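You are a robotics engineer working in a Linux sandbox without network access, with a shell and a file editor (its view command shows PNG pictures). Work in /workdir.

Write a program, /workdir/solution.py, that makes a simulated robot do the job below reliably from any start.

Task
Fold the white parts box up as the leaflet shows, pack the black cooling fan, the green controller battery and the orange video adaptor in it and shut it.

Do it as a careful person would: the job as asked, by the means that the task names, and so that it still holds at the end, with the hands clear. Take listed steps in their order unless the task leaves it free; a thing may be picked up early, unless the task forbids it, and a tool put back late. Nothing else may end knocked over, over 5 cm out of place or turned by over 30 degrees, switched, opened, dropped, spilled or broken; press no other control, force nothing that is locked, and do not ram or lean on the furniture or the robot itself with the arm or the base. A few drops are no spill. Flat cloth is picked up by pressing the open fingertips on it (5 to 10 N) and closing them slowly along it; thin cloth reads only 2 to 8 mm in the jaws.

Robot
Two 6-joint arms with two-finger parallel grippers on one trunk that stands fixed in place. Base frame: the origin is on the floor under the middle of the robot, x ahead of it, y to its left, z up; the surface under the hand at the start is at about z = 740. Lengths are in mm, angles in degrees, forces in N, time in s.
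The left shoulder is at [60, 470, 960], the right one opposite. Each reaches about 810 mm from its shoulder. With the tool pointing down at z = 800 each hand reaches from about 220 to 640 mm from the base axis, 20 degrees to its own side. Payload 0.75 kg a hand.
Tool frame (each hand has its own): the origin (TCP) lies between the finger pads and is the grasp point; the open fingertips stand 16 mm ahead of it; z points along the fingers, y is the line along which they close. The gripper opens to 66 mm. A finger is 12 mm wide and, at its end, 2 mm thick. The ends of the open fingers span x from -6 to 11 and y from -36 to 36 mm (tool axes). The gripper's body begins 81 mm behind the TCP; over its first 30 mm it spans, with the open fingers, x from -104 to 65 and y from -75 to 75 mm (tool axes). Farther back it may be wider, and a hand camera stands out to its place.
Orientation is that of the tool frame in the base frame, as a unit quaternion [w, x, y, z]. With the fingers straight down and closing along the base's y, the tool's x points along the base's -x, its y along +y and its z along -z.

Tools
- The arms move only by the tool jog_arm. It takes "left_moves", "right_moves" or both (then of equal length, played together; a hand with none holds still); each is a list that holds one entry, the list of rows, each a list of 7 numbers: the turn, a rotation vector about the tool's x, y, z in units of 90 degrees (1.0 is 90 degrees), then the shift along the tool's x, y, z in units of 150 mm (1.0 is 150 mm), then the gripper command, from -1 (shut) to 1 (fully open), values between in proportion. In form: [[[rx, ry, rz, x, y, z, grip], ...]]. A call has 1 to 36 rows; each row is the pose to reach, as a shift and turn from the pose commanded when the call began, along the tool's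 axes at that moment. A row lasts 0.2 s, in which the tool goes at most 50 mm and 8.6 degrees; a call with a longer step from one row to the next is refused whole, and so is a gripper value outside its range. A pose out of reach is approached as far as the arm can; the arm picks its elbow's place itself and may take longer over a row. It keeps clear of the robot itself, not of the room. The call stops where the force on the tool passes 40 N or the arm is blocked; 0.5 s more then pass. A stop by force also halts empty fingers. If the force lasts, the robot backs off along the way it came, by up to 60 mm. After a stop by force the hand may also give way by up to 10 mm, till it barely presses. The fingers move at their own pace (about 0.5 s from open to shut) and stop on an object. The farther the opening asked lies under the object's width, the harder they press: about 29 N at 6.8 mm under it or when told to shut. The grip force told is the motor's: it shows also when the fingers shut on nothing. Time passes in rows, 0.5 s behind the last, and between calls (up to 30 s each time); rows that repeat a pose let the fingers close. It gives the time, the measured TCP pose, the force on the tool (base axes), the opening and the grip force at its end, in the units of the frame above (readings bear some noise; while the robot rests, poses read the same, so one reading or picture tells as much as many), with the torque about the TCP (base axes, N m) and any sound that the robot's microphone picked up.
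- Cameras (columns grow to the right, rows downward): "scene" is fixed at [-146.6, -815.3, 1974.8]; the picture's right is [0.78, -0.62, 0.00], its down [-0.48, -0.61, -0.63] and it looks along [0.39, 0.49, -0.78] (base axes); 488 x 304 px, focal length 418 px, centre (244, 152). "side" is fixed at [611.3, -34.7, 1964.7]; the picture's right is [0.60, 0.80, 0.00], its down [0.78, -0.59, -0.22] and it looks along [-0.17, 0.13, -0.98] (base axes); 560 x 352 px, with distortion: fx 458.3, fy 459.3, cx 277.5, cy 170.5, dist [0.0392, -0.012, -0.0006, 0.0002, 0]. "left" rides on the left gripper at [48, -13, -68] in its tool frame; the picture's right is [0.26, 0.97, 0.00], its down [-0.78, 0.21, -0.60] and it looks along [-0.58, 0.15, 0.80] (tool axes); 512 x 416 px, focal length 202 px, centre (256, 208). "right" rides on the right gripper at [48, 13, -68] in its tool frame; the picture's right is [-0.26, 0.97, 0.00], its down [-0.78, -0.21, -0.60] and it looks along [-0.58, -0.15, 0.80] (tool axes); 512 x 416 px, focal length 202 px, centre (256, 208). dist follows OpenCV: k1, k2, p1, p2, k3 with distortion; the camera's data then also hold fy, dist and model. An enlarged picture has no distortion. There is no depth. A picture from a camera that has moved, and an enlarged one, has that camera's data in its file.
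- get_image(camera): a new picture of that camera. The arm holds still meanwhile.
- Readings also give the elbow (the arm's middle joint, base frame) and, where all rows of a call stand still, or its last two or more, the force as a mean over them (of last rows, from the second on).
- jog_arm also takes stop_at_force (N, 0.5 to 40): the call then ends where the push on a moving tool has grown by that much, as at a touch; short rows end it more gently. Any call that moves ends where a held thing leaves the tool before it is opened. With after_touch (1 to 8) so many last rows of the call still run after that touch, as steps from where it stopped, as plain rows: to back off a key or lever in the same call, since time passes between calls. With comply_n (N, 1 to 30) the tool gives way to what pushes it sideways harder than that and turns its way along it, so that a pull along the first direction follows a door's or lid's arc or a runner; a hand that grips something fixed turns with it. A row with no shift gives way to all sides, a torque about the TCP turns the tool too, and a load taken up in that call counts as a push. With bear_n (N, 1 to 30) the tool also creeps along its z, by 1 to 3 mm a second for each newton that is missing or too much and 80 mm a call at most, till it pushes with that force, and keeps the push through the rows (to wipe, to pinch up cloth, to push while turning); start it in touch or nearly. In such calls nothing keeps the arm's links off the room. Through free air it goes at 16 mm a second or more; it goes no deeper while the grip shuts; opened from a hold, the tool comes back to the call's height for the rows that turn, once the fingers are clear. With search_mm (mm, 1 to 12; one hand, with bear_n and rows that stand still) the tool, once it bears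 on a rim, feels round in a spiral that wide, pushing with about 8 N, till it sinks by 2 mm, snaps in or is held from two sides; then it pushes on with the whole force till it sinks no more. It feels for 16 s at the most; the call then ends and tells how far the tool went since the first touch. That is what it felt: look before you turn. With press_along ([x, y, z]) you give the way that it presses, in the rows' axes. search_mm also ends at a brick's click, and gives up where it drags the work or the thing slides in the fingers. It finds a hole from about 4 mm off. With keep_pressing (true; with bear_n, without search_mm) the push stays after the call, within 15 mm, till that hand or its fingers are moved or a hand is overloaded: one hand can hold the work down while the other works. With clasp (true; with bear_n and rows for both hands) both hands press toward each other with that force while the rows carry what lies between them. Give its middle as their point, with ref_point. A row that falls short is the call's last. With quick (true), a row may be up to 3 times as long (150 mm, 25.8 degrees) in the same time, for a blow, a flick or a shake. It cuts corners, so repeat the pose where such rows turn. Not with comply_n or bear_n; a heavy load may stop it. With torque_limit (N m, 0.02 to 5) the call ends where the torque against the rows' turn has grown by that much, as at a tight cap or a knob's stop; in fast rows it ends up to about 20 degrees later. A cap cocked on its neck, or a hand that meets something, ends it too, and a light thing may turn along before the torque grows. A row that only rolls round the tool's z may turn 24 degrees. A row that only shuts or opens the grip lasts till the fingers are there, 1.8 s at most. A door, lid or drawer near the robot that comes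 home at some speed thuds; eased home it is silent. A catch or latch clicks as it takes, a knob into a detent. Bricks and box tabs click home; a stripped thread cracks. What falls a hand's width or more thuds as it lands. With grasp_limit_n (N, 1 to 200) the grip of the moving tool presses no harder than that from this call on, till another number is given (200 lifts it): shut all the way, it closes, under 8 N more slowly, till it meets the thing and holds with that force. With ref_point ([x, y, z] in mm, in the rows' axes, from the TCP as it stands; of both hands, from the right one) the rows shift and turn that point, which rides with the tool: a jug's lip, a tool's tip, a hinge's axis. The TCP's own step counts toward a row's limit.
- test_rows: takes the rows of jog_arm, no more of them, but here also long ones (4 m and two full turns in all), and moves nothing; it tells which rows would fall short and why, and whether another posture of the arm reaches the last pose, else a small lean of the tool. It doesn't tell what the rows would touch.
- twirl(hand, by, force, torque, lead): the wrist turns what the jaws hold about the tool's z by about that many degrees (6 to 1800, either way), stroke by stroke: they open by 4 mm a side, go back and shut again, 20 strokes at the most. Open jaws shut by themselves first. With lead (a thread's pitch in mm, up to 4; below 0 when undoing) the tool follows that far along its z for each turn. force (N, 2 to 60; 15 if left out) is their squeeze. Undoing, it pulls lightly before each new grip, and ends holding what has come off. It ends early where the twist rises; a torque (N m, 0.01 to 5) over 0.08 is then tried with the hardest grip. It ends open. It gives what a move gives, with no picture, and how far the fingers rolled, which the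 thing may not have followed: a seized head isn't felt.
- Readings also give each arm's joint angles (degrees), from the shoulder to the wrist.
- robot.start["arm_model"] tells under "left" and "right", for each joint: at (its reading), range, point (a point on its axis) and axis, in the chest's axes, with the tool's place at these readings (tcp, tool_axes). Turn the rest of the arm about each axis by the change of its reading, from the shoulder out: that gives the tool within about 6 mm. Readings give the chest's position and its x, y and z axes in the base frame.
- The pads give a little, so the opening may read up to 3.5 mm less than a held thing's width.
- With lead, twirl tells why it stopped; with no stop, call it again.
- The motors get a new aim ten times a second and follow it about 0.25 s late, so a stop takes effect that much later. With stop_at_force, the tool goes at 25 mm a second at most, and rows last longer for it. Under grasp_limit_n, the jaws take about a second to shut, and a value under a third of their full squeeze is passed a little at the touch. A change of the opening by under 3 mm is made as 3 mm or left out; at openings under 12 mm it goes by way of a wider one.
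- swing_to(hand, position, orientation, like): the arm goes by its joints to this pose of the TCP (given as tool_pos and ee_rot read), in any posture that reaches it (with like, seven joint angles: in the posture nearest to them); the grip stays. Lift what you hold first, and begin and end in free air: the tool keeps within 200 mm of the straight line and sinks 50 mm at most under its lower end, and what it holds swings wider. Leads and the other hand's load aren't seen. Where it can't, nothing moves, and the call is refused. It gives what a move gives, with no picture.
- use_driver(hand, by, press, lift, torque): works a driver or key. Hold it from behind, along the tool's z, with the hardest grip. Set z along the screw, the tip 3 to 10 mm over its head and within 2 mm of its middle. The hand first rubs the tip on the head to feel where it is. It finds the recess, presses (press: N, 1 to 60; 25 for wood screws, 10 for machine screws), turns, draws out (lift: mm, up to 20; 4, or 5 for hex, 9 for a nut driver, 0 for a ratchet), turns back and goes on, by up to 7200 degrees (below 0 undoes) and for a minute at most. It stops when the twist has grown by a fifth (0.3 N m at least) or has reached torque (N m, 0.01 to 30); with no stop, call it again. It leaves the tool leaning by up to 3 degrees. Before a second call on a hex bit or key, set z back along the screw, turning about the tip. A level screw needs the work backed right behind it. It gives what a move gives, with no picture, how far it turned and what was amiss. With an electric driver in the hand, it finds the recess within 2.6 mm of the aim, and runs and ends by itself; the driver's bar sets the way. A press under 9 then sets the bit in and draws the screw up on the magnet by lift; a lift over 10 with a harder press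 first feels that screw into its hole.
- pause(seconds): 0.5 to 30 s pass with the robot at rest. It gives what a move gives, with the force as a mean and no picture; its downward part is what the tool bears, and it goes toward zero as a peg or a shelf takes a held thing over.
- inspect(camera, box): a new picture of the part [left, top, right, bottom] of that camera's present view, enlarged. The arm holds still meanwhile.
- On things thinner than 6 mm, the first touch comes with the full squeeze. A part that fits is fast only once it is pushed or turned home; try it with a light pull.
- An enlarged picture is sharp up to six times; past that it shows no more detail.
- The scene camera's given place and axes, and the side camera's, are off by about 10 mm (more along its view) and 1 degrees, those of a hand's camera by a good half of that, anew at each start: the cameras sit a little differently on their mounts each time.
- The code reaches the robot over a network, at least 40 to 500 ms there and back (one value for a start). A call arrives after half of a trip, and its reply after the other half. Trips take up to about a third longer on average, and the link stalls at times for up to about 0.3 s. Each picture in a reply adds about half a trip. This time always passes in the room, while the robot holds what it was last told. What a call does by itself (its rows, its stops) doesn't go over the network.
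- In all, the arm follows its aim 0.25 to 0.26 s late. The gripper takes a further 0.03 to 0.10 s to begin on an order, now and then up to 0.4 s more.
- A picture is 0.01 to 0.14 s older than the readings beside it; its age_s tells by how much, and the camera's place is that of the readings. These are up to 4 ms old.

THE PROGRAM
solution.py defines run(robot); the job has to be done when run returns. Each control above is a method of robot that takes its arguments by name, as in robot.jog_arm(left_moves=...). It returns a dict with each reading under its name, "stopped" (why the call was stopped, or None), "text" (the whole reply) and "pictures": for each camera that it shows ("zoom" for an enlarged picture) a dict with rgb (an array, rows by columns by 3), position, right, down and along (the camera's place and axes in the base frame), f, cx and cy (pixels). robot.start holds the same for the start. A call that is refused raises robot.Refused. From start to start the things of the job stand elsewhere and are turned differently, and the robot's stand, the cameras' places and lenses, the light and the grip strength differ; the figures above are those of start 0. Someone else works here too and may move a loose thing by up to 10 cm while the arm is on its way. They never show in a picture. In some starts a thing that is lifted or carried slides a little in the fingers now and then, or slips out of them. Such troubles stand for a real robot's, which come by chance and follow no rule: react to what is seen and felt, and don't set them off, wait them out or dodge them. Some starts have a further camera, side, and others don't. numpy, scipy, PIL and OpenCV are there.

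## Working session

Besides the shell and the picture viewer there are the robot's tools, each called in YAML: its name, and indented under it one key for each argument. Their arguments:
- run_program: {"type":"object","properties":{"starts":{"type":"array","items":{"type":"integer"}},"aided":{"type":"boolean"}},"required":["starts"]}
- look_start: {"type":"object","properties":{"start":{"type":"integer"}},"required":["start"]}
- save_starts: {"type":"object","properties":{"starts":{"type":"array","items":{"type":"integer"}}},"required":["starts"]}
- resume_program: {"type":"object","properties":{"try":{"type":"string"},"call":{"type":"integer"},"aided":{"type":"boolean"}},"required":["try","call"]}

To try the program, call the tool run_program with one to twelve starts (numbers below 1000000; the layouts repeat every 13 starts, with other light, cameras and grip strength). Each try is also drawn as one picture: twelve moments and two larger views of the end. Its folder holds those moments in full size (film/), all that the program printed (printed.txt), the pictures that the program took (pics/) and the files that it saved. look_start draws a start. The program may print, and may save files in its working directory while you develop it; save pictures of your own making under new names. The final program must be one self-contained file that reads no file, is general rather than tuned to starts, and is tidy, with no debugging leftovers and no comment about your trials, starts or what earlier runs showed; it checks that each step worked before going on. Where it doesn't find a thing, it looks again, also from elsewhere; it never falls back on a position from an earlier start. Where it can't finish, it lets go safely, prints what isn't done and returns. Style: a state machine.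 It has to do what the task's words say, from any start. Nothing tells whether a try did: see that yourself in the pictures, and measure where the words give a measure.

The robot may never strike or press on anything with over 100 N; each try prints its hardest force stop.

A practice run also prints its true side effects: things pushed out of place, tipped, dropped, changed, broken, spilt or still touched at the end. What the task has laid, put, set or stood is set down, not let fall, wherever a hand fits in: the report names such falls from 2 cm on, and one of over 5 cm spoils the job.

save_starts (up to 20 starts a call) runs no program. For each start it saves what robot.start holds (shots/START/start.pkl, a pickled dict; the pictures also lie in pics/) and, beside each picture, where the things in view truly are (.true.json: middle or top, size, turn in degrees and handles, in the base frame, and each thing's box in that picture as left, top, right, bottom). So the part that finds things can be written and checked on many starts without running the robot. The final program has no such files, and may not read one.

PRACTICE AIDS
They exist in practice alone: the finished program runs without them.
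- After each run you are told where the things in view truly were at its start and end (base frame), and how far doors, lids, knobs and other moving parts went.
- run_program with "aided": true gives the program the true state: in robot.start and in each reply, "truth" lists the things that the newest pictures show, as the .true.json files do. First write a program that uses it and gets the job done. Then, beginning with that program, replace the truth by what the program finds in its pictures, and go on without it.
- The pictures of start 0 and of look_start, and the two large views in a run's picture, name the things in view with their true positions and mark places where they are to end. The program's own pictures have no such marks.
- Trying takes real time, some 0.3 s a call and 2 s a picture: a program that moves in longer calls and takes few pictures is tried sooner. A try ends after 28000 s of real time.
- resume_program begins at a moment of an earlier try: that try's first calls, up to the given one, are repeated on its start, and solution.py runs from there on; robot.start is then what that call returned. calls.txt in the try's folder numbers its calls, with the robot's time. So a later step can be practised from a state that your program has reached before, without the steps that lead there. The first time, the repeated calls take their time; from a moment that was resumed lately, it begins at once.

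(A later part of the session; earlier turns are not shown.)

```bash
cd /workdir; cat src/c_vision.py src/d_arm.py
```

```text
# ---------------------------------------------------------------- vision

class View:
    """A picture, with the place and the axes (right, down, along) of its camera."""

    def __init__(self, picture, place=None, axes=None):
        self.rgb, self.focal = picture['rgb'], picture['f']
        self.centre = vec(picture['cx'], picture['cy']) - 0.5
        told = np.column_stack([picture['right'], picture['down'], picture['along']])
        self.place = np.array(picture['position'], float) if place is None else place
        self.axes = orthonormal(told) if axes is None else axes
        grey = cv2.GaussianBlur(self.rgb.astype(np.float32).mean(2), (0, 0), 0.7)
        self.grey = grey / np.percentile(grey, 88)
        dark = cv2.morphologyEx(np.uint8(self.grey < 0.38), cv2.MORPH_OPEN, np.ones((7, 7), np.uint8))
        self.usable = cv2.erode(1 - dark, np.ones((7, 7), np.uint8), borderValue=0)

    def project(self, points):
        seen = (points - self.place) @ self.axes
        return seen[..., :2] / np.maximum(seen[..., 2:], 1.0) * self.focal + self.centre

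    def ray_to(self, pixels, height):
        """Where the rays through these pixels reach that height."""
        rays = np.concatenate([(pixels - self.centre) / self.focal, np.ones_like(pixels[..., :1])], -1) @ self.axes.T
        return self.place + rays * (height - self.place[2]) / np.minimum(rays[..., 2:], -1e-3)

    def sample(self, image, pixels, order=1):
        return map_coordinates(image, [pixels[..., 1], pixels[..., 0]], order=order)

    def normals(self, points, tangents, darker):
        """The edges' pixels, and their normals in the picture, toward the darker side."""
        pixels = self.project(points)
        normals = unit(self.project(points + tangents * 0.3) - pixels + 1e-9)[:, ::-1] * (1, -1)
        side = ((self.project(points + darker * 0.3) - pixels) * normals).sum(1)
        return pixels, normals * np.where(side < 0, -1, 1)[:, None]

    def steps(self, pixels, normals, certain, reach, masked=True, least=0.02):
        """How far along its normal the picture's edge lies from each pixel (nan if there is none)."""
        offsets = np.arange(-reach - 0.75, reach + 0.76, 0.25)
        line = pixels[:, None] + normals[:, None] * offsets[:, None]
        grey = self.sample(self.grey, line)
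        drop = grey[:, :-4] - grey[:, 4:]
        drop = np.where(certain[:, None], drop, np.abs(drop))
        if masked:
            drop *= self.sample(self.usable, line[:, 2:-2], 0)
        before, here, after = drop[:, :-2], drop[:, 1:-1], drop[:, 2:]
        peaks = (here >= before) & (here > after) & (here > least)
        score = peaks * np.minimum(here, 4 * least) * np.exp(-(offsets[3:-3] / reach) ** 2)
        best = score.argmax(1)
        return np.where(score.max(1) > 0, offsets[3:-3][best], np.nan)

    def leverage(self, points, normals):
        """By how many pixels along its normal each point moves for a millimetre in the room."""
        seen = (points - self.place) @ self.axes
        depth = np.maximum(seen[:, 2:], 1.0)
        return np.c_[normals, -(normals * seen[:, :2] / depth).sum(1)] * self.focal / depth @ self.axes.T

    def move(self, shift, turn):
        self.place, self.axes = self.place + shift, from_rotvec(turn) @ self.axes


def twist_columns(points, leverage, pivot):
    """Pixels moved for a shift (mm) and for a turn about the pivot (degrees)."""
    return np.c_[leverage, np.radians(np.cross(points - pivot, leverage))]


def robust_step(J, offsets, reach, prior, moved):
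    """One Gauss-Newton step that ignores stray edges and keeps the total near zero by the prior's information."""
    found = ~np.isnan(offsets)
    J, offsets, step = J[found], offsets[found], np.zeros(len(moved))
    noise = max(0.7, reach / 3)
    for _ in range(4):
        weight = 1 / (noise ** 2 + (offsets - J @ step) ** 2) ** 2 * noise ** 2
        information = J.T @ (J * weight[:, None])
        step = np.linalg.solve(information + prior, J.T @ (weight * offsets) - prior @ moved)
    return step, information


def search_box(view, box, shift, turn, step, count=1):
    """The best places for the box within that shift and turn of where it is thought to be."""
    scale = view.focal / np.linalg.norm(box.middle - view.place)
    slope = np.dstack([cv2.Sobel(view.grey, cv2.CV_32F, *d, scale=1 / 8) for d in ((1, 0), (0, 1))])
    slope *= view.usable[..., None] / (np.linalg.norm(slope, axis=2, keepdims=True) + 0.03)
    slope = np.pad(cv2.GaussianBlur(slope, (0, 0), max(1.0, 0.6 * step * scale)), ((1, 1), (1, 1), (0, 0)))
    steps, turns = np.arange(-(shift // step), shift // step + 1) * step, step / 3
    shifts = np.stack(np.meshgrid(steps, steps, [0.0]), -1).reshape(-1, 3)
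    found = []
    for yaw in box.yaw + np.arange(-(turn // turns), turn // turns + 1) * turns:
        points, tangents, darker, certain, _ = box.placed(*box.middle[:2], yaw).edges(view.place)
        use = np.flatnonzero(certain)[::1 + int(step // 4)]
        normals = view.normals(points[use], tangents[use], darker[use])[1]
        pixels = np.clip(view.project(points[use] + shifts[:, None]) + 1.5, 0, vec(*slope.shape[1::-1]) - 1)
        score = -np.einsum('spk,pk->s', slope[pixels[..., 1].astype(int), pixels[..., 0].astype(int)], normals)
        found.append((score.max(), *(box.middle + shifts[score.argmax()])[:2], yaw))
    return [box.placed(*place) for _, *place in sorted(found, reverse=True)[:count]]


def measure_edges(view, box, reach):
    """The box's edges in the picture: points, leverage, distance to the true edge, and panels."""
    points, tangents, darker, certain, names = box.edges(view.place)
    pixels, normals = view.normals(points, tangents, darker)
    use = view.sample(view.usable, pixels, 0) > 0
    offsets = view.steps(pixels[use], normals[use], certain[use], reach)
    return points[use], view.leverage(points[use], normals[use]), offsets, names[use]


def fit_camera(view, box, reaches):
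    """Moves the view's camera till the box fits its picture. Gives the number of edge points that fit,
    their share, and the information that they hold."""
    prior, moved = np.diag(1 / vec(40, 40, 40, 8, 8, 8) ** 2), np.zeros(6)
    for reach in reaches:
        points, leverage, offsets, _ = measure_edges(view, box, reach)
        step, information = robust_step(-twist_columns(points, leverage, view.place), offsets, reach, prior, moved)
        view.move(step[:3], step[3:])
        moved += step
    fitting = np.sum(np.abs(offsets) < 0.8)
    return fitting, fitting / max(len(offsets), 1), information


def finger_outline(opening):
    """The outline of the fingertips as the hand's camera sees it, in the tool's axes."""
    rows = []
    for side in (-1, 1):
        inside = vec(0, side * (opening / 2 + 2), 6)
        for start, way, lengths in (((7.0, 0.3, 16), (0.213, 0.414, -1), np.arange(2, 30, 1.5)),
                                    ((-3.2, 0, 16), (-0.324, 0.081, -1), np.arange(2, 30, 1.5)),
                                    ((-3.2, 0, 16), (1, 0, 0), np.linspace(1.5, 8.7, 6))):
            for length in lengths:
                point = (np.add(start, np.multiply(way, length)) + Y * opening / 2) * (1, side, 1)
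                rows.append([*point, *np.multiply(way, (1, side, 1)), *(inside - point)])
    return np.hsplit(np.array(rows), 3)


def fit_mount(shots, place, axes):
    """Where a hand's camera sits on the tool, from pictures of the fingers, and the share of their outline that
    fits. shots: (picture, opening)."""
    prior, fits = np.diag(1 / vec(9, 6, 9, 0.4, 0.4, 0.4) ** 2), []
    for depth in (0, -12, 12):
        views = [(View(picture, place + depth * axes[:, 2], axes), finger_outline(w)) for picture, w in shots]
        moved = np.r_[depth * axes[:, 2], 0, 0, 0]
        for reach in (16, 16, 12, 8, 5, 3, 2, 2):
            rows, offsets = [], []
            for view, (points, tangents, darker) in views:
                pixels, normals = view.normals(points, tangents, darker)
                offsets.append(view.steps(pixels, normals, np.ones(len(points), bool), reach, False, 0.1))
                rows.append(-twist_columns(points, view.leverage(points, normals), view.place))
            step = robust_step(np.vstack(rows), np.concatenate(offsets), reach, prior, moved)[0]
            moved += step
            for view, _ in views:
                view.move(step[:3], step[3:])
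        fits.append((view.place, view.axes, np.mean(np.abs(np.concatenate(offsets)) < 0.8)))
    return max(fits, key=lambda fit: fit[2])


# ---------------------------------------------------------------- the arms

TIP = vec(2, 0, 16)                                 # between the fingertips, in the tool's axes
OPEN = 66.0
STIFFNESS = vec(65, 265, 255, 85, 150, 30)          # of each joint, N m per radian
SAG = vec(0, 0.137, 0.11, 0.6, 0.3, 0)              # degrees per N m of the arm's weight
FRICTION = vec(0.09, 0.29, 0.24, 0.18, 0.22, 0.2)   # degrees, without load
MOST_FELT = 28.0                                    # force and friction together stay well under the robot's stop
STAND_FRONT, STAND_TOP, BASE_RADIUS = 185.0, 835.0, 125.0
TABLE_END = 475.0


def hand_spheres(side, opening):
    """The hand as spheres (x, y, z, radius) in the tool's axes: the fingers first."""
    spheres = [(x, k * (opening / 2 + y), z, r) for k in (-1, 1)
               for x, y, z, r in ((2, 1, 12, 4), (2, 4, 2, 6), (1, 8, -12, 9), (0, 14, -30, 13), (-3, 21, -55, 19))]
    spheres += [(x, y, -103, 22) for x in (-12, 8) for y in (-55, -28, 0, 28, 55)]
    spheres += [(-50, 0, -120, 20), (-80, 0, -108, 28), (53, -13 * side, -75, 16), (35, -8 * side, -98, 10),
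                (0, 0, -140, 30), (0, 0, -175, 30)]
    return np.array(spheres, float)


def gap(a, b):
    return (np.linalg.norm(a[:, None, :3] - b[:, :3], axis=2) - a[:, None, 3] - b[:, 3]).min()


class Arm:
    """One arm: what it reads, where it truly is, and what it has been told."""

    def __init__(self, name, start):
        self.name, self.side = name, 1 if name == 'left' else -1
        self.chain = self.true = Chain(start['arm_model'][name], np.array(start['chest position']))
        self.read(start)
        view = View(start['pictures'][name])
        self.mount = (view.place - self.reading[0]) @ self.reading[1], self.reading[1].T @ view.axes
        self.sightings, self.error = [], np.zeros(18)
        self.grip, self.heading, self.command = float(np.clip(self.opening, 0, OPEN)), np.zeros(6), self.reading
        self.stay()

    def read(self, reply):
        self.reading = np.array(reply[self.name + '_tool_pos']), from_quat(reply[self.name + '_ee_rot'])
        self.q = self.chain.solve(*self.reading, np.array(reply[self.name + '_joint angles'])[Chain.JOINTS])[0]
        self.force = np.array(reply[self.name + '_force'])
        self.opening, self.squeeze = reply[self.name + '_opening'], reply[self.name + '_grasp_force']

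    def stay(self):
        """Takes the measured pose as the commanded one."""
        self.goal_q, self.push, self.trim = self.q.copy(), np.zeros(3), np.zeros(6)

    def at(self, point=TIP):
        p, R = self.true.pose(self.q)
        return p + R @ point

    @property
    def axes(self):
        return self.true.pose(self.q)[1]

    def goal(self, point=TIP):
        p, R = self.true.pose(self.goal_q)
        return p + R @ point

    @property
    def goal_axes(self):
        return self.true.pose(self.goal_q)[1]

    def camera(self, q, chain=None):
        p, R = (chain or self.true).pose(q)
        return p + R @ self.mount[0], R @ self.mount[1]

    def spheres(self, q, opening=OPEN):
        p, R, joints, _ = self.true.links(q)
        hand = hand_spheres(self.side, opening)
        links = [(*(joints[a] + (joints[b] - joints[a]) * t), r)
                 for a, b, r in ((1, 2, 38), (2, 4, 33)) for t in np.linspace(0.2, 1, 8)]
        return np.vstack([np.c_[hand[:, :3] @ R.T + p, hand[:, 3]], links])

    def posture(self, tip, R):
        """The joint angles that reach this pose with room to spare, or None."""
        q = self.true.estimate(tip - R @ TIP, R)
        if self.true.margin(q) > 0:
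            q, miss = self.true.solve(tip - R @ TIP, R, q)
            if miss < 0.1 and self.true.margin(q) > 1.5 and q[4] > 5:
                return q
        return None

    def give(self, q):
        """By how many degrees each joint gives for a newton at the fingertips, along each axis of the room."""
        p, R, joints, axes = self.true.links(q)
        return np.degrees(np.cross(axes, p + R @ TIP - joints) / 1000 / STIFFNESS[:, None])

    def sag(self, q):
        """By how many degrees each joint gives under the arm's weight."""
        p, R, joints, axes = self.true.links(q)
        masses = ((0.69, joints[2], 2), (0.58, joints[4], 4), (0.8, p - 110 * R[:, 2], 6))
        return SAG * 9.81e-3 * sum(mass * np.cross(axes, point - joints)[:, 2] * (np.arange(6) < count)
                                   for mass, point, count in masses)

    def aim(self, q, push):
        """The joint command that brings the soft arm to q and makes it push with that force."""
        self.heading = np.clip(self.heading + (q - self.goal_q) / 0.08, -1, 1)
        self.goal_q, self.push = q, push
        axes, give = self.true.links(q)[3], self.give(q)
        load = self.sag(q) + give @ push
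        rub = (FRICTION + 0.5 * np.abs(load)) * self.heading
        if np.any(push):
            wrench = np.c_[give, np.degrees(axes / STIFFNESS[:, None]) * 0.1]
            felt = push + np.linalg.solve(wrench.T @ wrench + 1e-5 * np.eye(6), wrench.T @ rub)[:3]
            along = felt @ unit(push)
            rub -= give @ unit(push) * max(0, along - np.sqrt(max(MOST_FELT ** 2 - felt @ felt + along ** 2, 150)))
        return q + load + rub + self.trim


class Path:
    """Rows of a fifth of a second for one arm, from its present goal on."""

    def __init__(self, arm):
        self.arm, self.rows = arm, []
        self.q, self.grip, self.push = arm.goal_q, arm.grip, arm.push

    def to(self, place=None, axes=None, grip=None, push=None, point=TIP, speed=120, turn=30, rows=1):
        """Takes that point of the tool straight to the place, while the tool turns to the axes."""
        p, R = self.arm.true.pose(self.q)
        start, first_grip, first_push = p + R @ point, self.grip, self.push
        shift = np.zeros(3) if place is None else place - start
        spin = np.zeros(3) if axes is None else rotvec(R.T @ axes)
        self.grip = first_grip if grip is None else float(np.clip(grip, 0, OPEN))
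        self.push = first_push if push is None else np.asarray(push, float)
        count = max(rows, int(np.ceil(max(np.linalg.norm(shift) / speed, np.linalg.norm(spin) / turn,
                                          np.linalg.norm(self.push - first_push) / 40) * 5 - 1e-3)))
        for share in np.arange(1, count + 1) / count:
            now = R @ from_rotvec(spin * share)
            self.q, miss = self.arm.true.solve(start + shift * share - now @ point, now, self.q)
            if miss > 1 or self.arm.true.margin(self.q) < 0.5:
                raise Failed(f'the {self.arm.name} arm cannot reach {np.round(start + shift * share)} {self.q} {miss}')
            self.rows.append((self.q, first_grip + (self.grip - first_grip) * share,
                              first_push + (self.push - first_push) * share))
        return self

    def swing(self, goal):
        """Goes to these joint angles, all joints together."""
        shares = np.linspace(0, 1, 41)
        poses = [self.arm.true.pose(self.q + (goal - self.q) * share) for share in shares]
        steps = [max(np.linalg.norm(p1 - p0) / 40, np.linalg.norm(rotvec(R0.T @ R1)) / 7.8, np.abs(goal - self.q).max() / 560)
                 for (p0, R0), (p1, R1) in zip(poses, poses[1:])]
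        lengths = np.r_[0, np.cumsum(steps)]
        for share in np.interp(np.linspace(0, lengths[-1], int(lengths[-1]) + 2)[1:], lengths, shares):
            self.rows.append((self.q + (goal - self.q) * share, self.grip, self.push))
        self.q = self.rows[-1][0]
        return self

    def by(self, shift, **options):
        p, R = self.arm.true.pose(self.q)
        return self.to(p + R @ TIP + shift, **options)

    def wait(self, seconds):
        return self.to(rows=int(round(seconds * 5)))


class Rig:
    """Both arms and the cameras."""

    def __init__(self, robot):
        self.robot, self.box = robot, None
        self.left, self.right = self.arms = Arm('left', robot.start), Arm('right', robot.start)
        for arm in self.arms:
            self.restate(arm)

    def other(self, arm):
        return self.right if arm is self.left else self.left

    def call(self, tool, **arguments):
        try:
            reply = getattr(self.robot, tool)(**arguments)
        except self.robot.Refused as refusal:
            raise Failed(f'{tool} was refused: {refusal}')
        if 'left_tool_pos' in reply:
            for arm in self.arms:
                arm.read(reply)
        return reply

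    def play(self, path, **options):
        """Plays the path. What shifts between the jaws as the card folds is no reason to stop."""
        arm, waiting = path.arm, list(path.rows)
        while waiting:
            (p0, R0), rows = arm.command, []
            for q, arm.grip, push in waiting[:36]:
                p, R = arm.chain.pose(arm.aim(q, push))
                spin = rotvec(arm.command[1].T @ R)
                R = arm.command[1] @ from_rotvec(spin * min(1, 8.5 / (np.linalg.norm(spin) + 1e-9)))
                p = arm.command[0] + (p - arm.command[0]) * min(1, 49 / (np.linalg.norm(p - arm.command[0]) + 1e-9))
                arm.command = p, R
                rows.append([*(rotvec(R0.T @ R) / 90).tolist(), *((p - p0) @ R0 / 150).tolist(), arm.grip / 33 - 1])
            reply = self.call('jog_arm', **{arm.name + '_moves': [rows]}, **options)
            shifted = re.search(r'in row (\d+).*held thing left', reply['stopped'] or '')
            if reply['stopped']:
                self.restate(self.other(arm))
                self.go(self.other(arm))
            if reply['stopped'] or 'out of reach' in reply['text']:
                self.restate(arm)
                if not shifted:
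                    arm.stay()
                    raise Stopped(reply['stopped']) if reply['stopped'] else Failed('a pose was out of reach')
            waiting = waiting[max(1, int(shifted[1]) - 1) if shifted else 36:]

    def restate(self, arm):
        """Makes the commanded pose known again: the rows of a move count from it, and no reading tells it."""
        arm.command = arm.chain.pose(arm.q + arm.sag(arm.q))
        self.call('swing_to', hand=arm.name, position=arm.command[0].tolist(), orientation=to_quat(arm.command[1]),
                  like=np.insert(arm.q, 2, 0).tolist())

    def go(self, arm, place=None, axes=None, **options):
        self.play(Path(arm).to(place, axes, **options))

    def pause(self, seconds):
        self.call('pause', seconds=seconds)

    def picture(self, camera):
        return self.call('get_image', camera=camera)['pictures'][camera]

    def view(self, arm):
        picture = self.picture(arm.name)
        return View(picture, *arm.camera(arm.q))

    def room_gap(self, arm, centres, radii):
        """How far these spheres keep from the stand, the arm's own base and the leaflet."""
        x, y, z = np.moveaxis(centres, -1, 0)
        shoulder = arm.true.points[1]
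        gaps = (np.hypot(np.maximum(x - STAND_FRONT, 0), np.maximum(z - STAND_TOP, 0)),
                np.hypot(x - shoulder[0], y - shoulder[1]) - BASE_RADIUS, self.far_limit + 0.35 * (z - TABLE) - x)
        return (np.min(gaps, axis=0) - radii).min(-1)

    def clearance(self, arm, q, things=None):
        """How far the arm keeps from the room, the things on the table and the other arm."""
        spheres, other = arm.spheres(q, arm.grip), self.other(arm)
        hand = spheres[:-16]
        gaps = [(hand[:, 2] - hand[:, 3]).min() - TABLE - 18, self.room_gap(arm, hand[:, :3], hand[:, 3]),
                gap(spheres, other.spheres(other.goal_q, other.grip)) - 15]
        return min(gaps + ([] if things is None else [gap(hand, things)]))

    far_limit = 620.0

    def travel(self, arm, q):
        """Goes through free air to these joint angles, by way of higher poses where the direct way is not clear."""
        things = None if self.box is None else self.box.spheres()
        need = min(15, self.clearance(arm, arm.goal_q, things) - 2, self.clearance(arm, q, things) - 2)

        def raised(start, lift):
            p, R = arm.true.pose(start)
            toward = unit((arm.true.points[1] - p) * (1, 1, 0)) if p[0] > 400 else np.zeros(3)
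            return arm.true.solve(p + lift * (Z + toward / 3), R, start)[0]

        for up, down in ((0, 0), (70, 0), (0, 70), (70, 70), (150, 70), (70, 150), (150, 150), (230, 230)):
            route = [arm.goal_q] + [raised(arm.goal_q, up)] * bool(up) + [raised(q, down)] * bool(down) + [q]
            if all(arm.true.margin(b) > 1 and self.clearance(arm, a + (b - a) * share, things) >= need
                   for a, b in zip(route, route[1:]) for share in np.linspace(0, 1, 2 + int(np.abs(b - a).max() / 5))):
                path, arm.trim = Path(arm), np.zeros(6)
                for stop in route[1:]:
                    path.swing(stop)
                return self.play(path)
        raise Failed(f'the {arm.name} arm has no clear way')

    def reach(self, arm, tip, axes):
        q = arm.posture(tip, axes)
        if q is None:
            raise Failed(f'the {arm.name} arm cannot reach {np.round(tip)}')
        self.travel(arm, q)

    def park(self, arm):
        self.reach(arm, vec(320, 520 * arm.side, TABLE + 270), frame(-Z, Y))
```

```bash
cd /workdir; cat src/e_calib.py src/f_stage.py src/g_fold.py
```

```text
# ---------------------------------------------------------------- calibration on the flat blank

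ERROR_SPREAD = np.r_[np.full(6, 4.0), np.full(3, 6.0), np.full(3, 0.7), np.full(3, 1.5), np.full(3, 0.4)]
VIEWS_PER_ARM = 10


def find_blank(rig):
    """The flat blank as the scene camera shows it, and that camera's picture."""
    picture = rig.picture('scene')
    view = View(picture)
    box = search_box(view, search_box(view, Box(440, 120, 0), 360, 180, 15)[0], 15, 6, 4)[0]
    count, share, _ = fit_camera(view, box, (3, 2, 2))
    if count < 250 or share < 0.75:
        raise Failed('the flat box does not show in the scene camera')
    return box, picture


def calibrate_mount(rig, arm):
    """Learns the camera's place on the hand; tells whether the fingers showed clearly enough for it."""
    shots = []
    for grip in (OPEN / 2, OPEN):
        rig.play(Path(arm).to(grip=grip).wait(0.6))
        shots.append((rig.picture(arm.name), arm.opening))
    place, axes, share = fit_mount(shots, *arm.mount)
    if share > 0.75:
        arm.mount = place, axes
    return share > 0.75


def survey_postures(rig, arm, usable, random):
    """Postures, as unlike each other as may be, from which the hand's camera sees much of the blank."""
    view, box, found = copy.copy(usable), rig.box, []
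    points = box.edges(box.at(0, 0, 1000))[0]
    for _ in range(4000):
        axes = frame(vec(*random.uniform(-0.9, 0.9, 2), -1), rot(Z, random.uniform(0, 360)) @ X)
        along = axes @ arm.mount[1][:, 2]
        if along[2] > -0.6:
            continue
        view.axes = axes @ arm.mount[1]
        view.place = box.at(*random.uniform(-170, 170, 2) + (0, 65)) + along / along[2] * random.uniform(170, 320)
        seen = np.mean(view.sample(view.usable, view.project(points), 0))
        tool = view.place - axes @ arm.mount[0]
        if seen < 0.55 or np.linalg.norm(tool - 175 * axes[:, 2] - arm.true.points[1]) > 600:
            continue
        q = arm.posture(tool + axes @ TIP, axes)
        if q is not None and q[4] > 12 and abs(q[3]) < 100 and arm.true.margin(q) > 6 and rig.clearance(arm, q) > 45:
            backdrop = view.ray_to(view.project(finger_outline(OPEN)[0] @ axes.T + tool), TABLE)
            found.append((seen - along[2] + np.mean((backdrop[:, 0] > 260) & (backdrop[:, 1] < TABLE_END)), q))
        if len(found) >= 70:
            break
    chosen = [max(found, key=lambda entry: entry[0])[1]] if found else []
    while len(chosen) < min(len(found), VIEWS_PER_ARM + 4):
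        chosen.append(max((q for _, q in found), key=lambda q: min(
            np.linalg.norm((q - other) * (1, 1.5, 1, 0.7, 1, 0.3)) for other in chosen)))
    return chosen


def sight_blank(view, box, roughly):
    """The camera's pose in the blank's axes and its weight in the fit, or None if the blank is not recognised."""
    fits = []
    for guess in search_box(view, box, *((110, 14, 10, 4) if roughly else (30, 4, 6, 2))):
        trial = copy.copy(view)
        trial.place, trial.axes = box.at(*guess.local(view.place)), box.axes @ guess.axes.T @ view.axes
        fits.append((*fit_camera(trial, box, (12, 12, 9, 7, 5, 3, 2, 2)), trial))
    count, share, information, view = max(fits, key=lambda fit: fit[0])
    if count < 120 or share < 0.75:
        return None
    turn = np.kron(np.eye(2), box.axes)
    spread = np.linalg.inv(turn.T @ information @ turn + 1e-6 * np.eye(6)) + np.diag(vec(.3, .3, .3, .08, .08, .08) ** 2)
    return box.local(view.place), box.axes.T @ view.axes, np.linalg.cholesky(np.linalg.inv(spread)).T


def fit_arms(rig, rough):
    """Finds both arms' errors and the blank's place from all sightings; gives each sighting's misfit."""
    def misfits(x):
        box, rows = Box(*x[:3]), []
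        for arm, error in zip(rig.arms, x[3:].reshape(2, -1)):
            chain = arm.chain.corrected(error)
            for q, place, axes, weight in arm.sightings:
                here, axes_here = arm.camera(q, chain)
                rows.append(weight @ np.r_[box.local(here) - place, rotvec(box.axes.T @ axes_here @ axes.T)])
        return np.array(rows)

    expected = np.r_[rough.middle[:2], rough.yaw, np.zeros(36)]
    spread = np.r_[30, 30, 2, ERROR_SPREAD, ERROR_SPREAD]

    def residuals(x):
        rows = misfits(x)
        return np.r_[(rows / (1 + (rows ** 2).mean(1, keepdims=True) / 9) ** 0.25).ravel(), (x - expected) / spread]

    start = np.r_[rig.box.middle[:2], rig.box.yaw, rig.left.error, rig.right.error]
    x = least_squares(residuals, start, x_scale=spread, method='lm', max_nfev=240, ftol=1e-3).x
    rig.box = Box(*x[:3])
    for arm, error in zip(rig.arms, x[3:].reshape(2, -1)):
        arm.error, arm.true = error, arm.chain.corrected(error)
    return np.sqrt((misfits(x) ** 2).mean(1))


def calibrate(rig):
    """Learns where the hands truly are, by looking at the flat blank from many sides."""
    for arm in reversed(rig.arms):
        rig.park(arm)
    rough, scene = find_blank(rig)
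    rig.box, random = rough, np.random.default_rng(0)
    for arm in reversed(rig.arms):
        arm.sightings, mounted = [], False
        for q in survey_postures(rig, arm, rig.view(arm), random):
            rig.travel(arm, q)
            mounted = mounted or calibrate_mount(rig, arm)
            sighting = sight_blank(rig.view(arm), rig.box, len(arm.sightings) < 4)
            if sighting:
                arm.sightings.append((arm.q, *sighting))
                if len(arm.sightings) in (1, 2, 4, 6):
                    fit_arms(rig, rough)
            if len(arm.sightings) == VIEWS_PER_ARM:
                break
        if len(arm.sightings) < 6 or not mounted:
            raise Failed(f'the {arm.name} camera has too few views of the box')
        if arm is rig.right:
            rig.park(arm)
    misfit = fit_arms(rig, rough)
    rig.note('misfit', misfit, rig.left.error, rig.right.error)
    if np.median(misfit) > 2.5:
        raise Failed('the views of the box do not agree')



# ---------------------------------------------------------------- bringing the box within reach

STRETCH = 550.0     # farther out than this, an arm is too straight to follow well


def feasible(rig, arm, places, poses):
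    """For each place (x, y, yaw) of the box: whether the arm can go through these poses, given in the box's axes."""
    turns = Rotation.from_euler('z', places[:, 2:], degrees=True).as_matrix()
    middles = np.c_[places[:, :2], np.full(len(places), TABLE)]
    live, last = np.arange(len(places)), None
    for tip, axes in poses:
        if not len(live):
            break
        tips, R = middles[live] + turns[live] @ tip, turns[live] @ axes
        tools, spheres = tips - R @ TIP, hand_spheres(arm.side, 40)[10:]
        q = arm.true.estimate(tools, R, STRETCH)
        good = (arm.true.margin(q) > 5) & (q[:, 4] > 14) & (np.abs(q[:, 5]) < 162) & (tips[:, 1] < TABLE_END - 30)
        good &= rig.room_gap(arm, tools[:, None] + spheres[:, :3] @ R.transpose(0, 2, 1), spheres[:, 3]) > 6
        if last is not None:
            good &= np.abs(q - last).max(1) < 100
        live, last = live[good], q[good]
    return np.isin(np.arange(len(places)), live)


def free_for_box(rig, places):
    """For each place of the box: whether it lies clear of the stand, the leaflet and the things on the table."""
    hull = cv2.convexHull(np.float32(rig.box.placed(0, 0, 0).spheres()[:, :2]))[:, 0]
    turns = Rotation.from_euler('z', places[:, 2:], degrees=True).as_matrix()[:, :2, :2]
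    corners = places[:, None, :2] + hull @ turns.transpose(0, 2, 1)
    now = (rig.box.middle[:2] + hull @ rig.box.axes[:2, :2].T)[:, 0]
    good = (corners[..., 0].min(1) >= min(STAND_FRONT + 10, now.min() - 1)) & (places[:, 1] < TABLE_END - 80)
    good &= corners[..., 0].max(1) <= max(rig.far_limit - 10, now.max() + 1)
    normals = unit(np.roll(hull, -1, axis=0) - hull)[:, ::-1] * (1, -1)
    for item in rig.loose_items():
        spots = np.einsum('pi,pij->pj', item.middle[:2] - places[:, :2], turns)
        good &= (spots @ normals.T - (hull * normals).sum(1)).max(1) > 45
    return good


def grips(box):
    """The ways to take hold of the box to slide it: the hand's pose in the box's axes, and whether it pinches a wall."""
    flat, found = box.placed(0, 0, 0).frames(), []
    for name, u in (('side+', 111), ('side-', -111)):
        if 65 < box.angle[name] < 115:
            R, t = flat[name]
            found += [(R @ (u, v, CARD / 2) + t - Z * TABLE, frame(-Z, X * hand), True) for v in (0, -35, 35) for hand in (1, -1)]
    return found or [(vec(0, v, CARD), frame(-Z, Y * hand), False) for v in (40, -40) for hand in (1, -1)]


def slide_box(rig, arm, grip, place):
    tip, axes, pinched = grip
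    start, end = rig.box, rig.box.placed(*place)
    hover = start.at(*tip) + Z * (45 if pinched else 25)
    rig.reach(arm, hover, start.axes @ axes)
    path = Path(arm).to(grip=30 if pinched else OPEN).to(start.at(*tip), speed=80)
    rig.play(path.to(grip=0, rows=2).wait(0.4).by(Z * 2) if pinched else path.to(push=-14 * Z), grasp_limit_n=200)
    path = Path(arm).to(end.at(*tip) + Z * 2 * pinched, end.axes @ axes, speed=70, turn=15).wait(0.2)
    path.to(end.at(*tip), grip=30 if pinched else OPEN, push=np.zeros(3), rows=3).wait(0.4).by(Z * 50)
    rig.play(path)
    rig.box = end


def stage(rig, arm, ways, later=()):
    """Slides the box, if need be, to where the arm can do one of the ways (lists of poses), and as many of the later
    jobs as may be. Gives the index of that way."""
    for _ in range(4):
        here = vec(*rig.box.middle[:2], rig.box.yaw)
        fits = [feasible(rig, arm, here[None], poses)[0] for poses in ways]
        if any(fits):
            return fits.index(True)
        holds = [grip for grip in grips(rig.box) if feasible(rig, arm, here[None], [grip[:2]])[0]]
        if not holds:
            raise Failed(f'the {arm.name} arm cannot reach the box')
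        turns = np.arange(-40, 41, 8) if holds[0][2] else [0]
        steps = np.arange(-300, 301, 15)
        moves = np.stack(np.meshgrid(steps, steps, turns), -1).reshape(-1, 3)
        moves = moves[free_for_box(rig, here + moves)]
        slack = [(0, 0, 0), (12, 0, 2), (-12, 0, -2), (0, 12, -2), (0, -12, 2)]

        def roomy(job):
            return np.any([np.all([feasible(rig, arm, here + moves + s, poses) for s in slack], 0) for poses in job], 0)

        moves = moves[roomy(ways)]
        score = 150 * np.cumprod([roomy(job) for job in later], 0).sum(0) - np.linalg.norm(moves * (1, 1, 3), axis=1)
        for move in moves[np.argsort(-score)[:50]]:
            way = here + move * np.linspace(0, 1, 6)[:, None]
            usable = [grip for grip in holds if feasible(rig, arm, way, [grip[:2]]).all()]
            if usable:
                slide_box(rig, arm, usable[0], here + move)
                rig.locate(arm)
                break
        else:
            raise Failed('there is no place for the box where it can be worked on')
    raise Failed('the box does not slide as it should')


# ---------------------------------------------------------------- folding at a crease that lies on the table

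INNER, OUTER = -1, 1        # the finger toward the middle of the box, and the other one
FLARE = 0.08                # a finger's inner face leans outward by this slope
CRANK = 42.0                # the most that the hand leans over the box
DRAW = 0.25
STEEP = 32.0                # from this angle on, a flap's edge slides up a closing finger
STOP = 135.0                # no crease folds farther
LENGTHS = {'side+': 44.5, 'side-': 44.5, 'wing+': 37.1, 'wing-': 37.1, 'flap': 36.5,
           'front': 45.1, 'top': 6.7, 'inner': 42.6}


class Crease:
    """A crease that lies on the table, as a frame to work in: outward from it, and height. A positive tilt leans the
    hand over the box."""

    def __init__(self, box, name, hand=1, lean=0.0):
        _, crease, way, _ = PANELS[name]
        self.box, self.name, self.hand, self.lean = box, name, hand, lean
        self.angle = max(0, box.angle[name] + box.angle['top'] * (name == 'inner'))
        self.room = 3.5 if name == 'inner' and self.angle < 50 else 27.0 if self.angle < 50 else 45.0
        self.out = box.axes @ (*way, 0)
        self.origin = box.at(*crease)

    def at(self, out, height):
        return self.origin + self.out * out + Z * height

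    def axes(self, tilt):
        upright = frame(self.out * sin(tilt) - Z * cos(tilt), self.hand * (self.out * cos(tilt) + Z * sin(tilt)))
        return upright @ rot(Y, self.lean)

    def finger(self, which, opening):
        return TIP + Y * self.hand * which * opening / 2

    def pose(self, which, place, tilt, opening):
        """The hand's pose that has the tip of that finger at the place."""
        return place + self.axes(tilt) @ (TIP - self.finger(which, opening)), self.axes(tilt)

    def profile(self, angle):
        """The outer face of what hangs on the crease, folded by that angle: points (outward, height)."""
        riders = {name: self.box.angle[name] for name in ('top', 'inner') if self.name == 'front'}
        start, heading, points = vec(0, CARD / 2), 0.0, []
        for name, bend in {self.name: angle, **riders}.items():
            heading += bend
            way, face = vec(cos(heading), sin(heading)), vec(sin(heading), -cos(heading)) * CARD / 2
            points += [start + face + way * length for length in np.linspace(0, LENGTHS[name], 90)]
            start = start + way * LENGTHS[name]
        return np.array(points)

    def seen_by_hand(self, angle, inside, tilt):
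        """With the inner fingertip on the card so far inside the crease: for each point of the profile the opening
        at which the outer finger meets it, and how far up that finger."""
        points = self.profile(angle) - (-inside, CARD)
        up = points @ (-sin(tilt), cos(tilt))
        return points @ (cos(tilt), sin(tilt)) - FLARE * np.maximum(up, 0), up

    def opening(self, angle, inside, tilt):
        across, up = self.seen_by_hand(angle, inside, tilt)
        return across[up >= min(0, up.max() - 1)].max()

    def rolling(self, inside, tilt, most):
        """The angles, tilts and openings by which the flap goes up without sliding on the outer finger."""
        across, up = self.seen_by_hand(self.angle, inside, tilt)
        point, tilts = across.argmax(), np.arange(tilt, most + 0.1, 0.5)
        steps = []
        for angle in np.arange(self.angle, 180, 2.0):
            seen = np.array([self.seen_by_hand(angle, inside, now) for now in tilts])[:, :, point]
            best = np.abs(seen[:, 1] - up[point]).argmin()
            steps.append((angle, tilts[best], seen[best, 0]))
            if best == len(tilts) - 1 or angle - tilts[best] > 70:
                break
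        return np.array(steps)


def flap_poses(name, hand):
    """The poses that folding this flap takes, in the box's axes."""
    crease = Crease(Box(0, 0, 0), name, hand)
    steps = ((18, 60, 0, OPEN), (18, 0, -5, OPEN), (18, 0, CRANK / 2, OPEN), (18, 0, CRANK, 55), (27, 0, CRANK, 15))
    poses = [crease.pose(INNER, crease.at(-inside, height), tilt, opening) for inside, height, tilt, opening in steps]
    return [(tip - Z * TABLE, axes) for tip, axes in poses]


def heel(tilt):
    """How high a fingertip's inner edge stands when the finger leans on the card by that tilt."""
    return Z * 2.6 * (max(tilt, 0) / 45) ** 2.6


def come_down(rig, arm, crease, out, height, tilt, opening):
    """Brings the outer fingertip down to that place from above the flap."""
    above = crease.profile(crease.angle)[:, 1].max() + 14
    rig.play(Path(arm).to(*crease.pose(OUTER, crease.at(out, above), tilt, opening), grip=opening)
             .to(*crease.pose(OUTER, crease.at(out, height), tilt, opening), speed=70))


def land_level(rig, arm, crease):
    """Sets the open fingers down, one on the card and one just over the table outside its edge, and levels them by
    touch. Gives the hand's tilt."""
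    inner, outer, level = crease.finger(INNER, OPEN), crease.finger(OUTER, OPEN), -np.degrees(CARD / OPEN)
    profile = crease.profile(crease.angle)
    out = profile[:, 0].max() + 4
    come_down(rig, arm, crease, out, 6, level - 2, OPEN)
    if crease.name == 'front':
        out = (profile[:, 0] - FLARE * profile[:, 1]).max()
        rig.go(arm, *crease.pose(OUTER, crease.at(out - 1, 6), level - 2, OPEN), rows=2)
    rig.play(Path(arm).by(-6 * Z, speed=25).to(push=-14 * Z).wait(0.2))
    table = arm.at(outer)[2] - TABLE
    rig.play(Path(arm).to(*crease.pose(OUTER, crease.at(out, table + 2.3), level + 2, OPEN), rows=3).wait(0.2))
    card = arm.at(inner)[2] - TABLE
    tilt = np.degrees((table + 0.2 - card) / OPEN)
    for _ in range(3):
        rig.play(Path(arm).to(*crease.pose(INNER, crease.at(out - OPEN, card), tilt, OPEN), rows=2))
        gap = arm.at(outer)[2] - arm.at(inner)[2] + card - table
        if abs(gap - 0.15) < 0.2:
            break
        tilt -= np.degrees((gap - 0.15) / OPEN)
    rig.note('level', table, card - CARD, 'gap', gap)
    if crease.name == 'inner':
        opening = LENGTHS['inner'] + crease.room
        tilt *= OPEN / opening
        rig.play(Path(arm).to(grip=OPEN - 8).to(*crease.pose(INNER, crease.at(-crease.room, card), tilt, opening), grip=opening,
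                                                 push=-9 * Z, rows=6).wait(0.4))
        rig.log('drawn', arm); rig.slip(arm, crease)
    return tilt


def land(rig, arm, crease):
    """Sets the hand down astride the raised flap, its inner finger on the card. The outer finger nudges the flap
    first, which lines the box up with the hand. Gives how far inside the crease the inner finger stands."""
    profile = crease.profile(crease.angle)
    edge = (profile[:, 0] - FLARE * profile[:, 1]).max() + 0.3
    opening = min(OPEN, edge + crease.room)
    come_down(rig, arm, crease, profile[:, 0].max() + 7, CARD + 3, 0, min(OPEN, opening + 20))
    rig.play(Path(arm).to(*crease.pose(OUTER, crease.at(edge - 4, CARD + 3), 0, opening), grip=opening, rows=4))
    crease.origin += crease.out * ((arm.at(crease.finger(OUTER, opening)) - crease.origin) @ crease.out - edge)
    rig.log('nudged', arm); rig.slip(arm, crease)
    rig.play(Path(arm).to(*crease.pose(OUTER, crease.at(edge, CARD), 0, opening), rows=2).to(push=-14 * Z))
    rig.play(Path(arm).by(Z * np.clip((arm.at() - arm.goal())[2], -2, 2)))
    return opening - edge


def bearing(crease, tilt):
    """The push on the pinning finger. A leaning finger slips, so the hand then draws the box inward too, and the
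    table's friction holds it against the other finger."""
    return -(18 + tilt / 8) * (Z + crease.out * np.clip(tilt / 50, 0, 0.1 if crease.name == 'inner' else DRAW))


def let_go(rig, arm, crease):
    """Lets the flap spring back against the opening hand, and lifts the hand off."""
    first, tilt = arm.opening, np.degrees(np.arcsin(arm.axes[:, 2] @ crease.out))
    pin = arm.at(crease.finger(INNER, first)) - heel(tilt)
    path = Path(arm).to(grip=first).to(*crease.pose(INNER, pin + heel(tilt), tilt, first), push=-8 * Z)
    for share in np.linspace(0, 1, 7)[1:]:
        now, opening = tilt + (min(tilt, 15) - tilt) * share, first + (OPEN - first) * min(1, 1.3 * share)
        path.to(*crease.pose(INNER, pin + heel(now), now, opening), grip=opening)
    rig.play(path.by(Z * 75, push=np.zeros(3)), grasp_limit_n=200)
    rig.log('released', arm)


def scoop(rig, arm, crease, squeeze, seconds):
    """Lifts a flap that lies low: one finger pins the card, and the other takes the flap's edge up by friction as
    the hand leans over."""
    tilt = 0.0
    if crease.angle < 9:
        tilt = land_level(rig, arm, crease)
    else:
        land(rig, arm, crease)
    pinning = crease.finger(INNER, arm.grip)
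    rig.play(Path(arm).to(push=bearing(crease, 0)).to(grip=0), grasp_limit_n=squeeze)
    rig.log('closed', arm)
    if crease.name == 'front':
        crease.box.angle['inner'] = max(crease.box.angle['inner'], 88 - crease.box.angle['top'])
    inside = arm.opening + 1 - crease.opening(crease.angle, 0, -3)
    if inside > 0:
        pin = arm.at(crease.finger(INNER, arm.opening))
        pin[2], path = arm.goal(pinning)[2], Path(arm)
        steps = crease.rolling(inside, tilt, CRANK)
        for now in np.linspace(tilt, steps[-1, 1], int((steps[-1, 1] - tilt) / 4) + 2)[1:]:
            opening = np.interp(now, steps[:, 1], steps[:, 2])
            path.to(*crease.pose(INNER, pin + heel(now), now, opening), push=bearing(crease, now))
        rig.play(path.wait(seconds))
        rig.note('planned', steps[-1], 'inside', inside); rig.slip(arm, crease)
        rig.log('cranked', arm)
    let_go(rig, arm, crease)


def fold_over(rig, arm, crease, goal, most, seconds):
    """Folds a flap that stands well off the table on to the goal: one finger pins the card, and the other closes on
    the flap while the hand leans over, to that tilt at most."""
    inside = land(rig, arm, crease)
    pin, path = arm.goal(crease.finger(INNER, arm.grip)), Path(arm).to(push=bearing(crease, 0))
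    for angle in np.linspace(crease.angle, goal, int((goal - crease.angle) / 5) + 4):
        tilt = np.interp(angle, (max(crease.angle, goal - 55), goal), (0, most))
        opening = crease.opening(angle, inside, tilt)
        path.to(*crease.pose(INNER, pin + heel(tilt), tilt, opening), grip=opening - 1.5, push=bearing(crease, tilt))
    with contextlib.suppress(Stopped):
        rig.play(path.wait(0.6))
    rig.note('planned', goal, 'inside', inside, 'w', opening)
    rig.log('folded', arm); rig.slip(arm, crease)
    rig.pause(seconds)
    let_go(rig, arm, crease)
```

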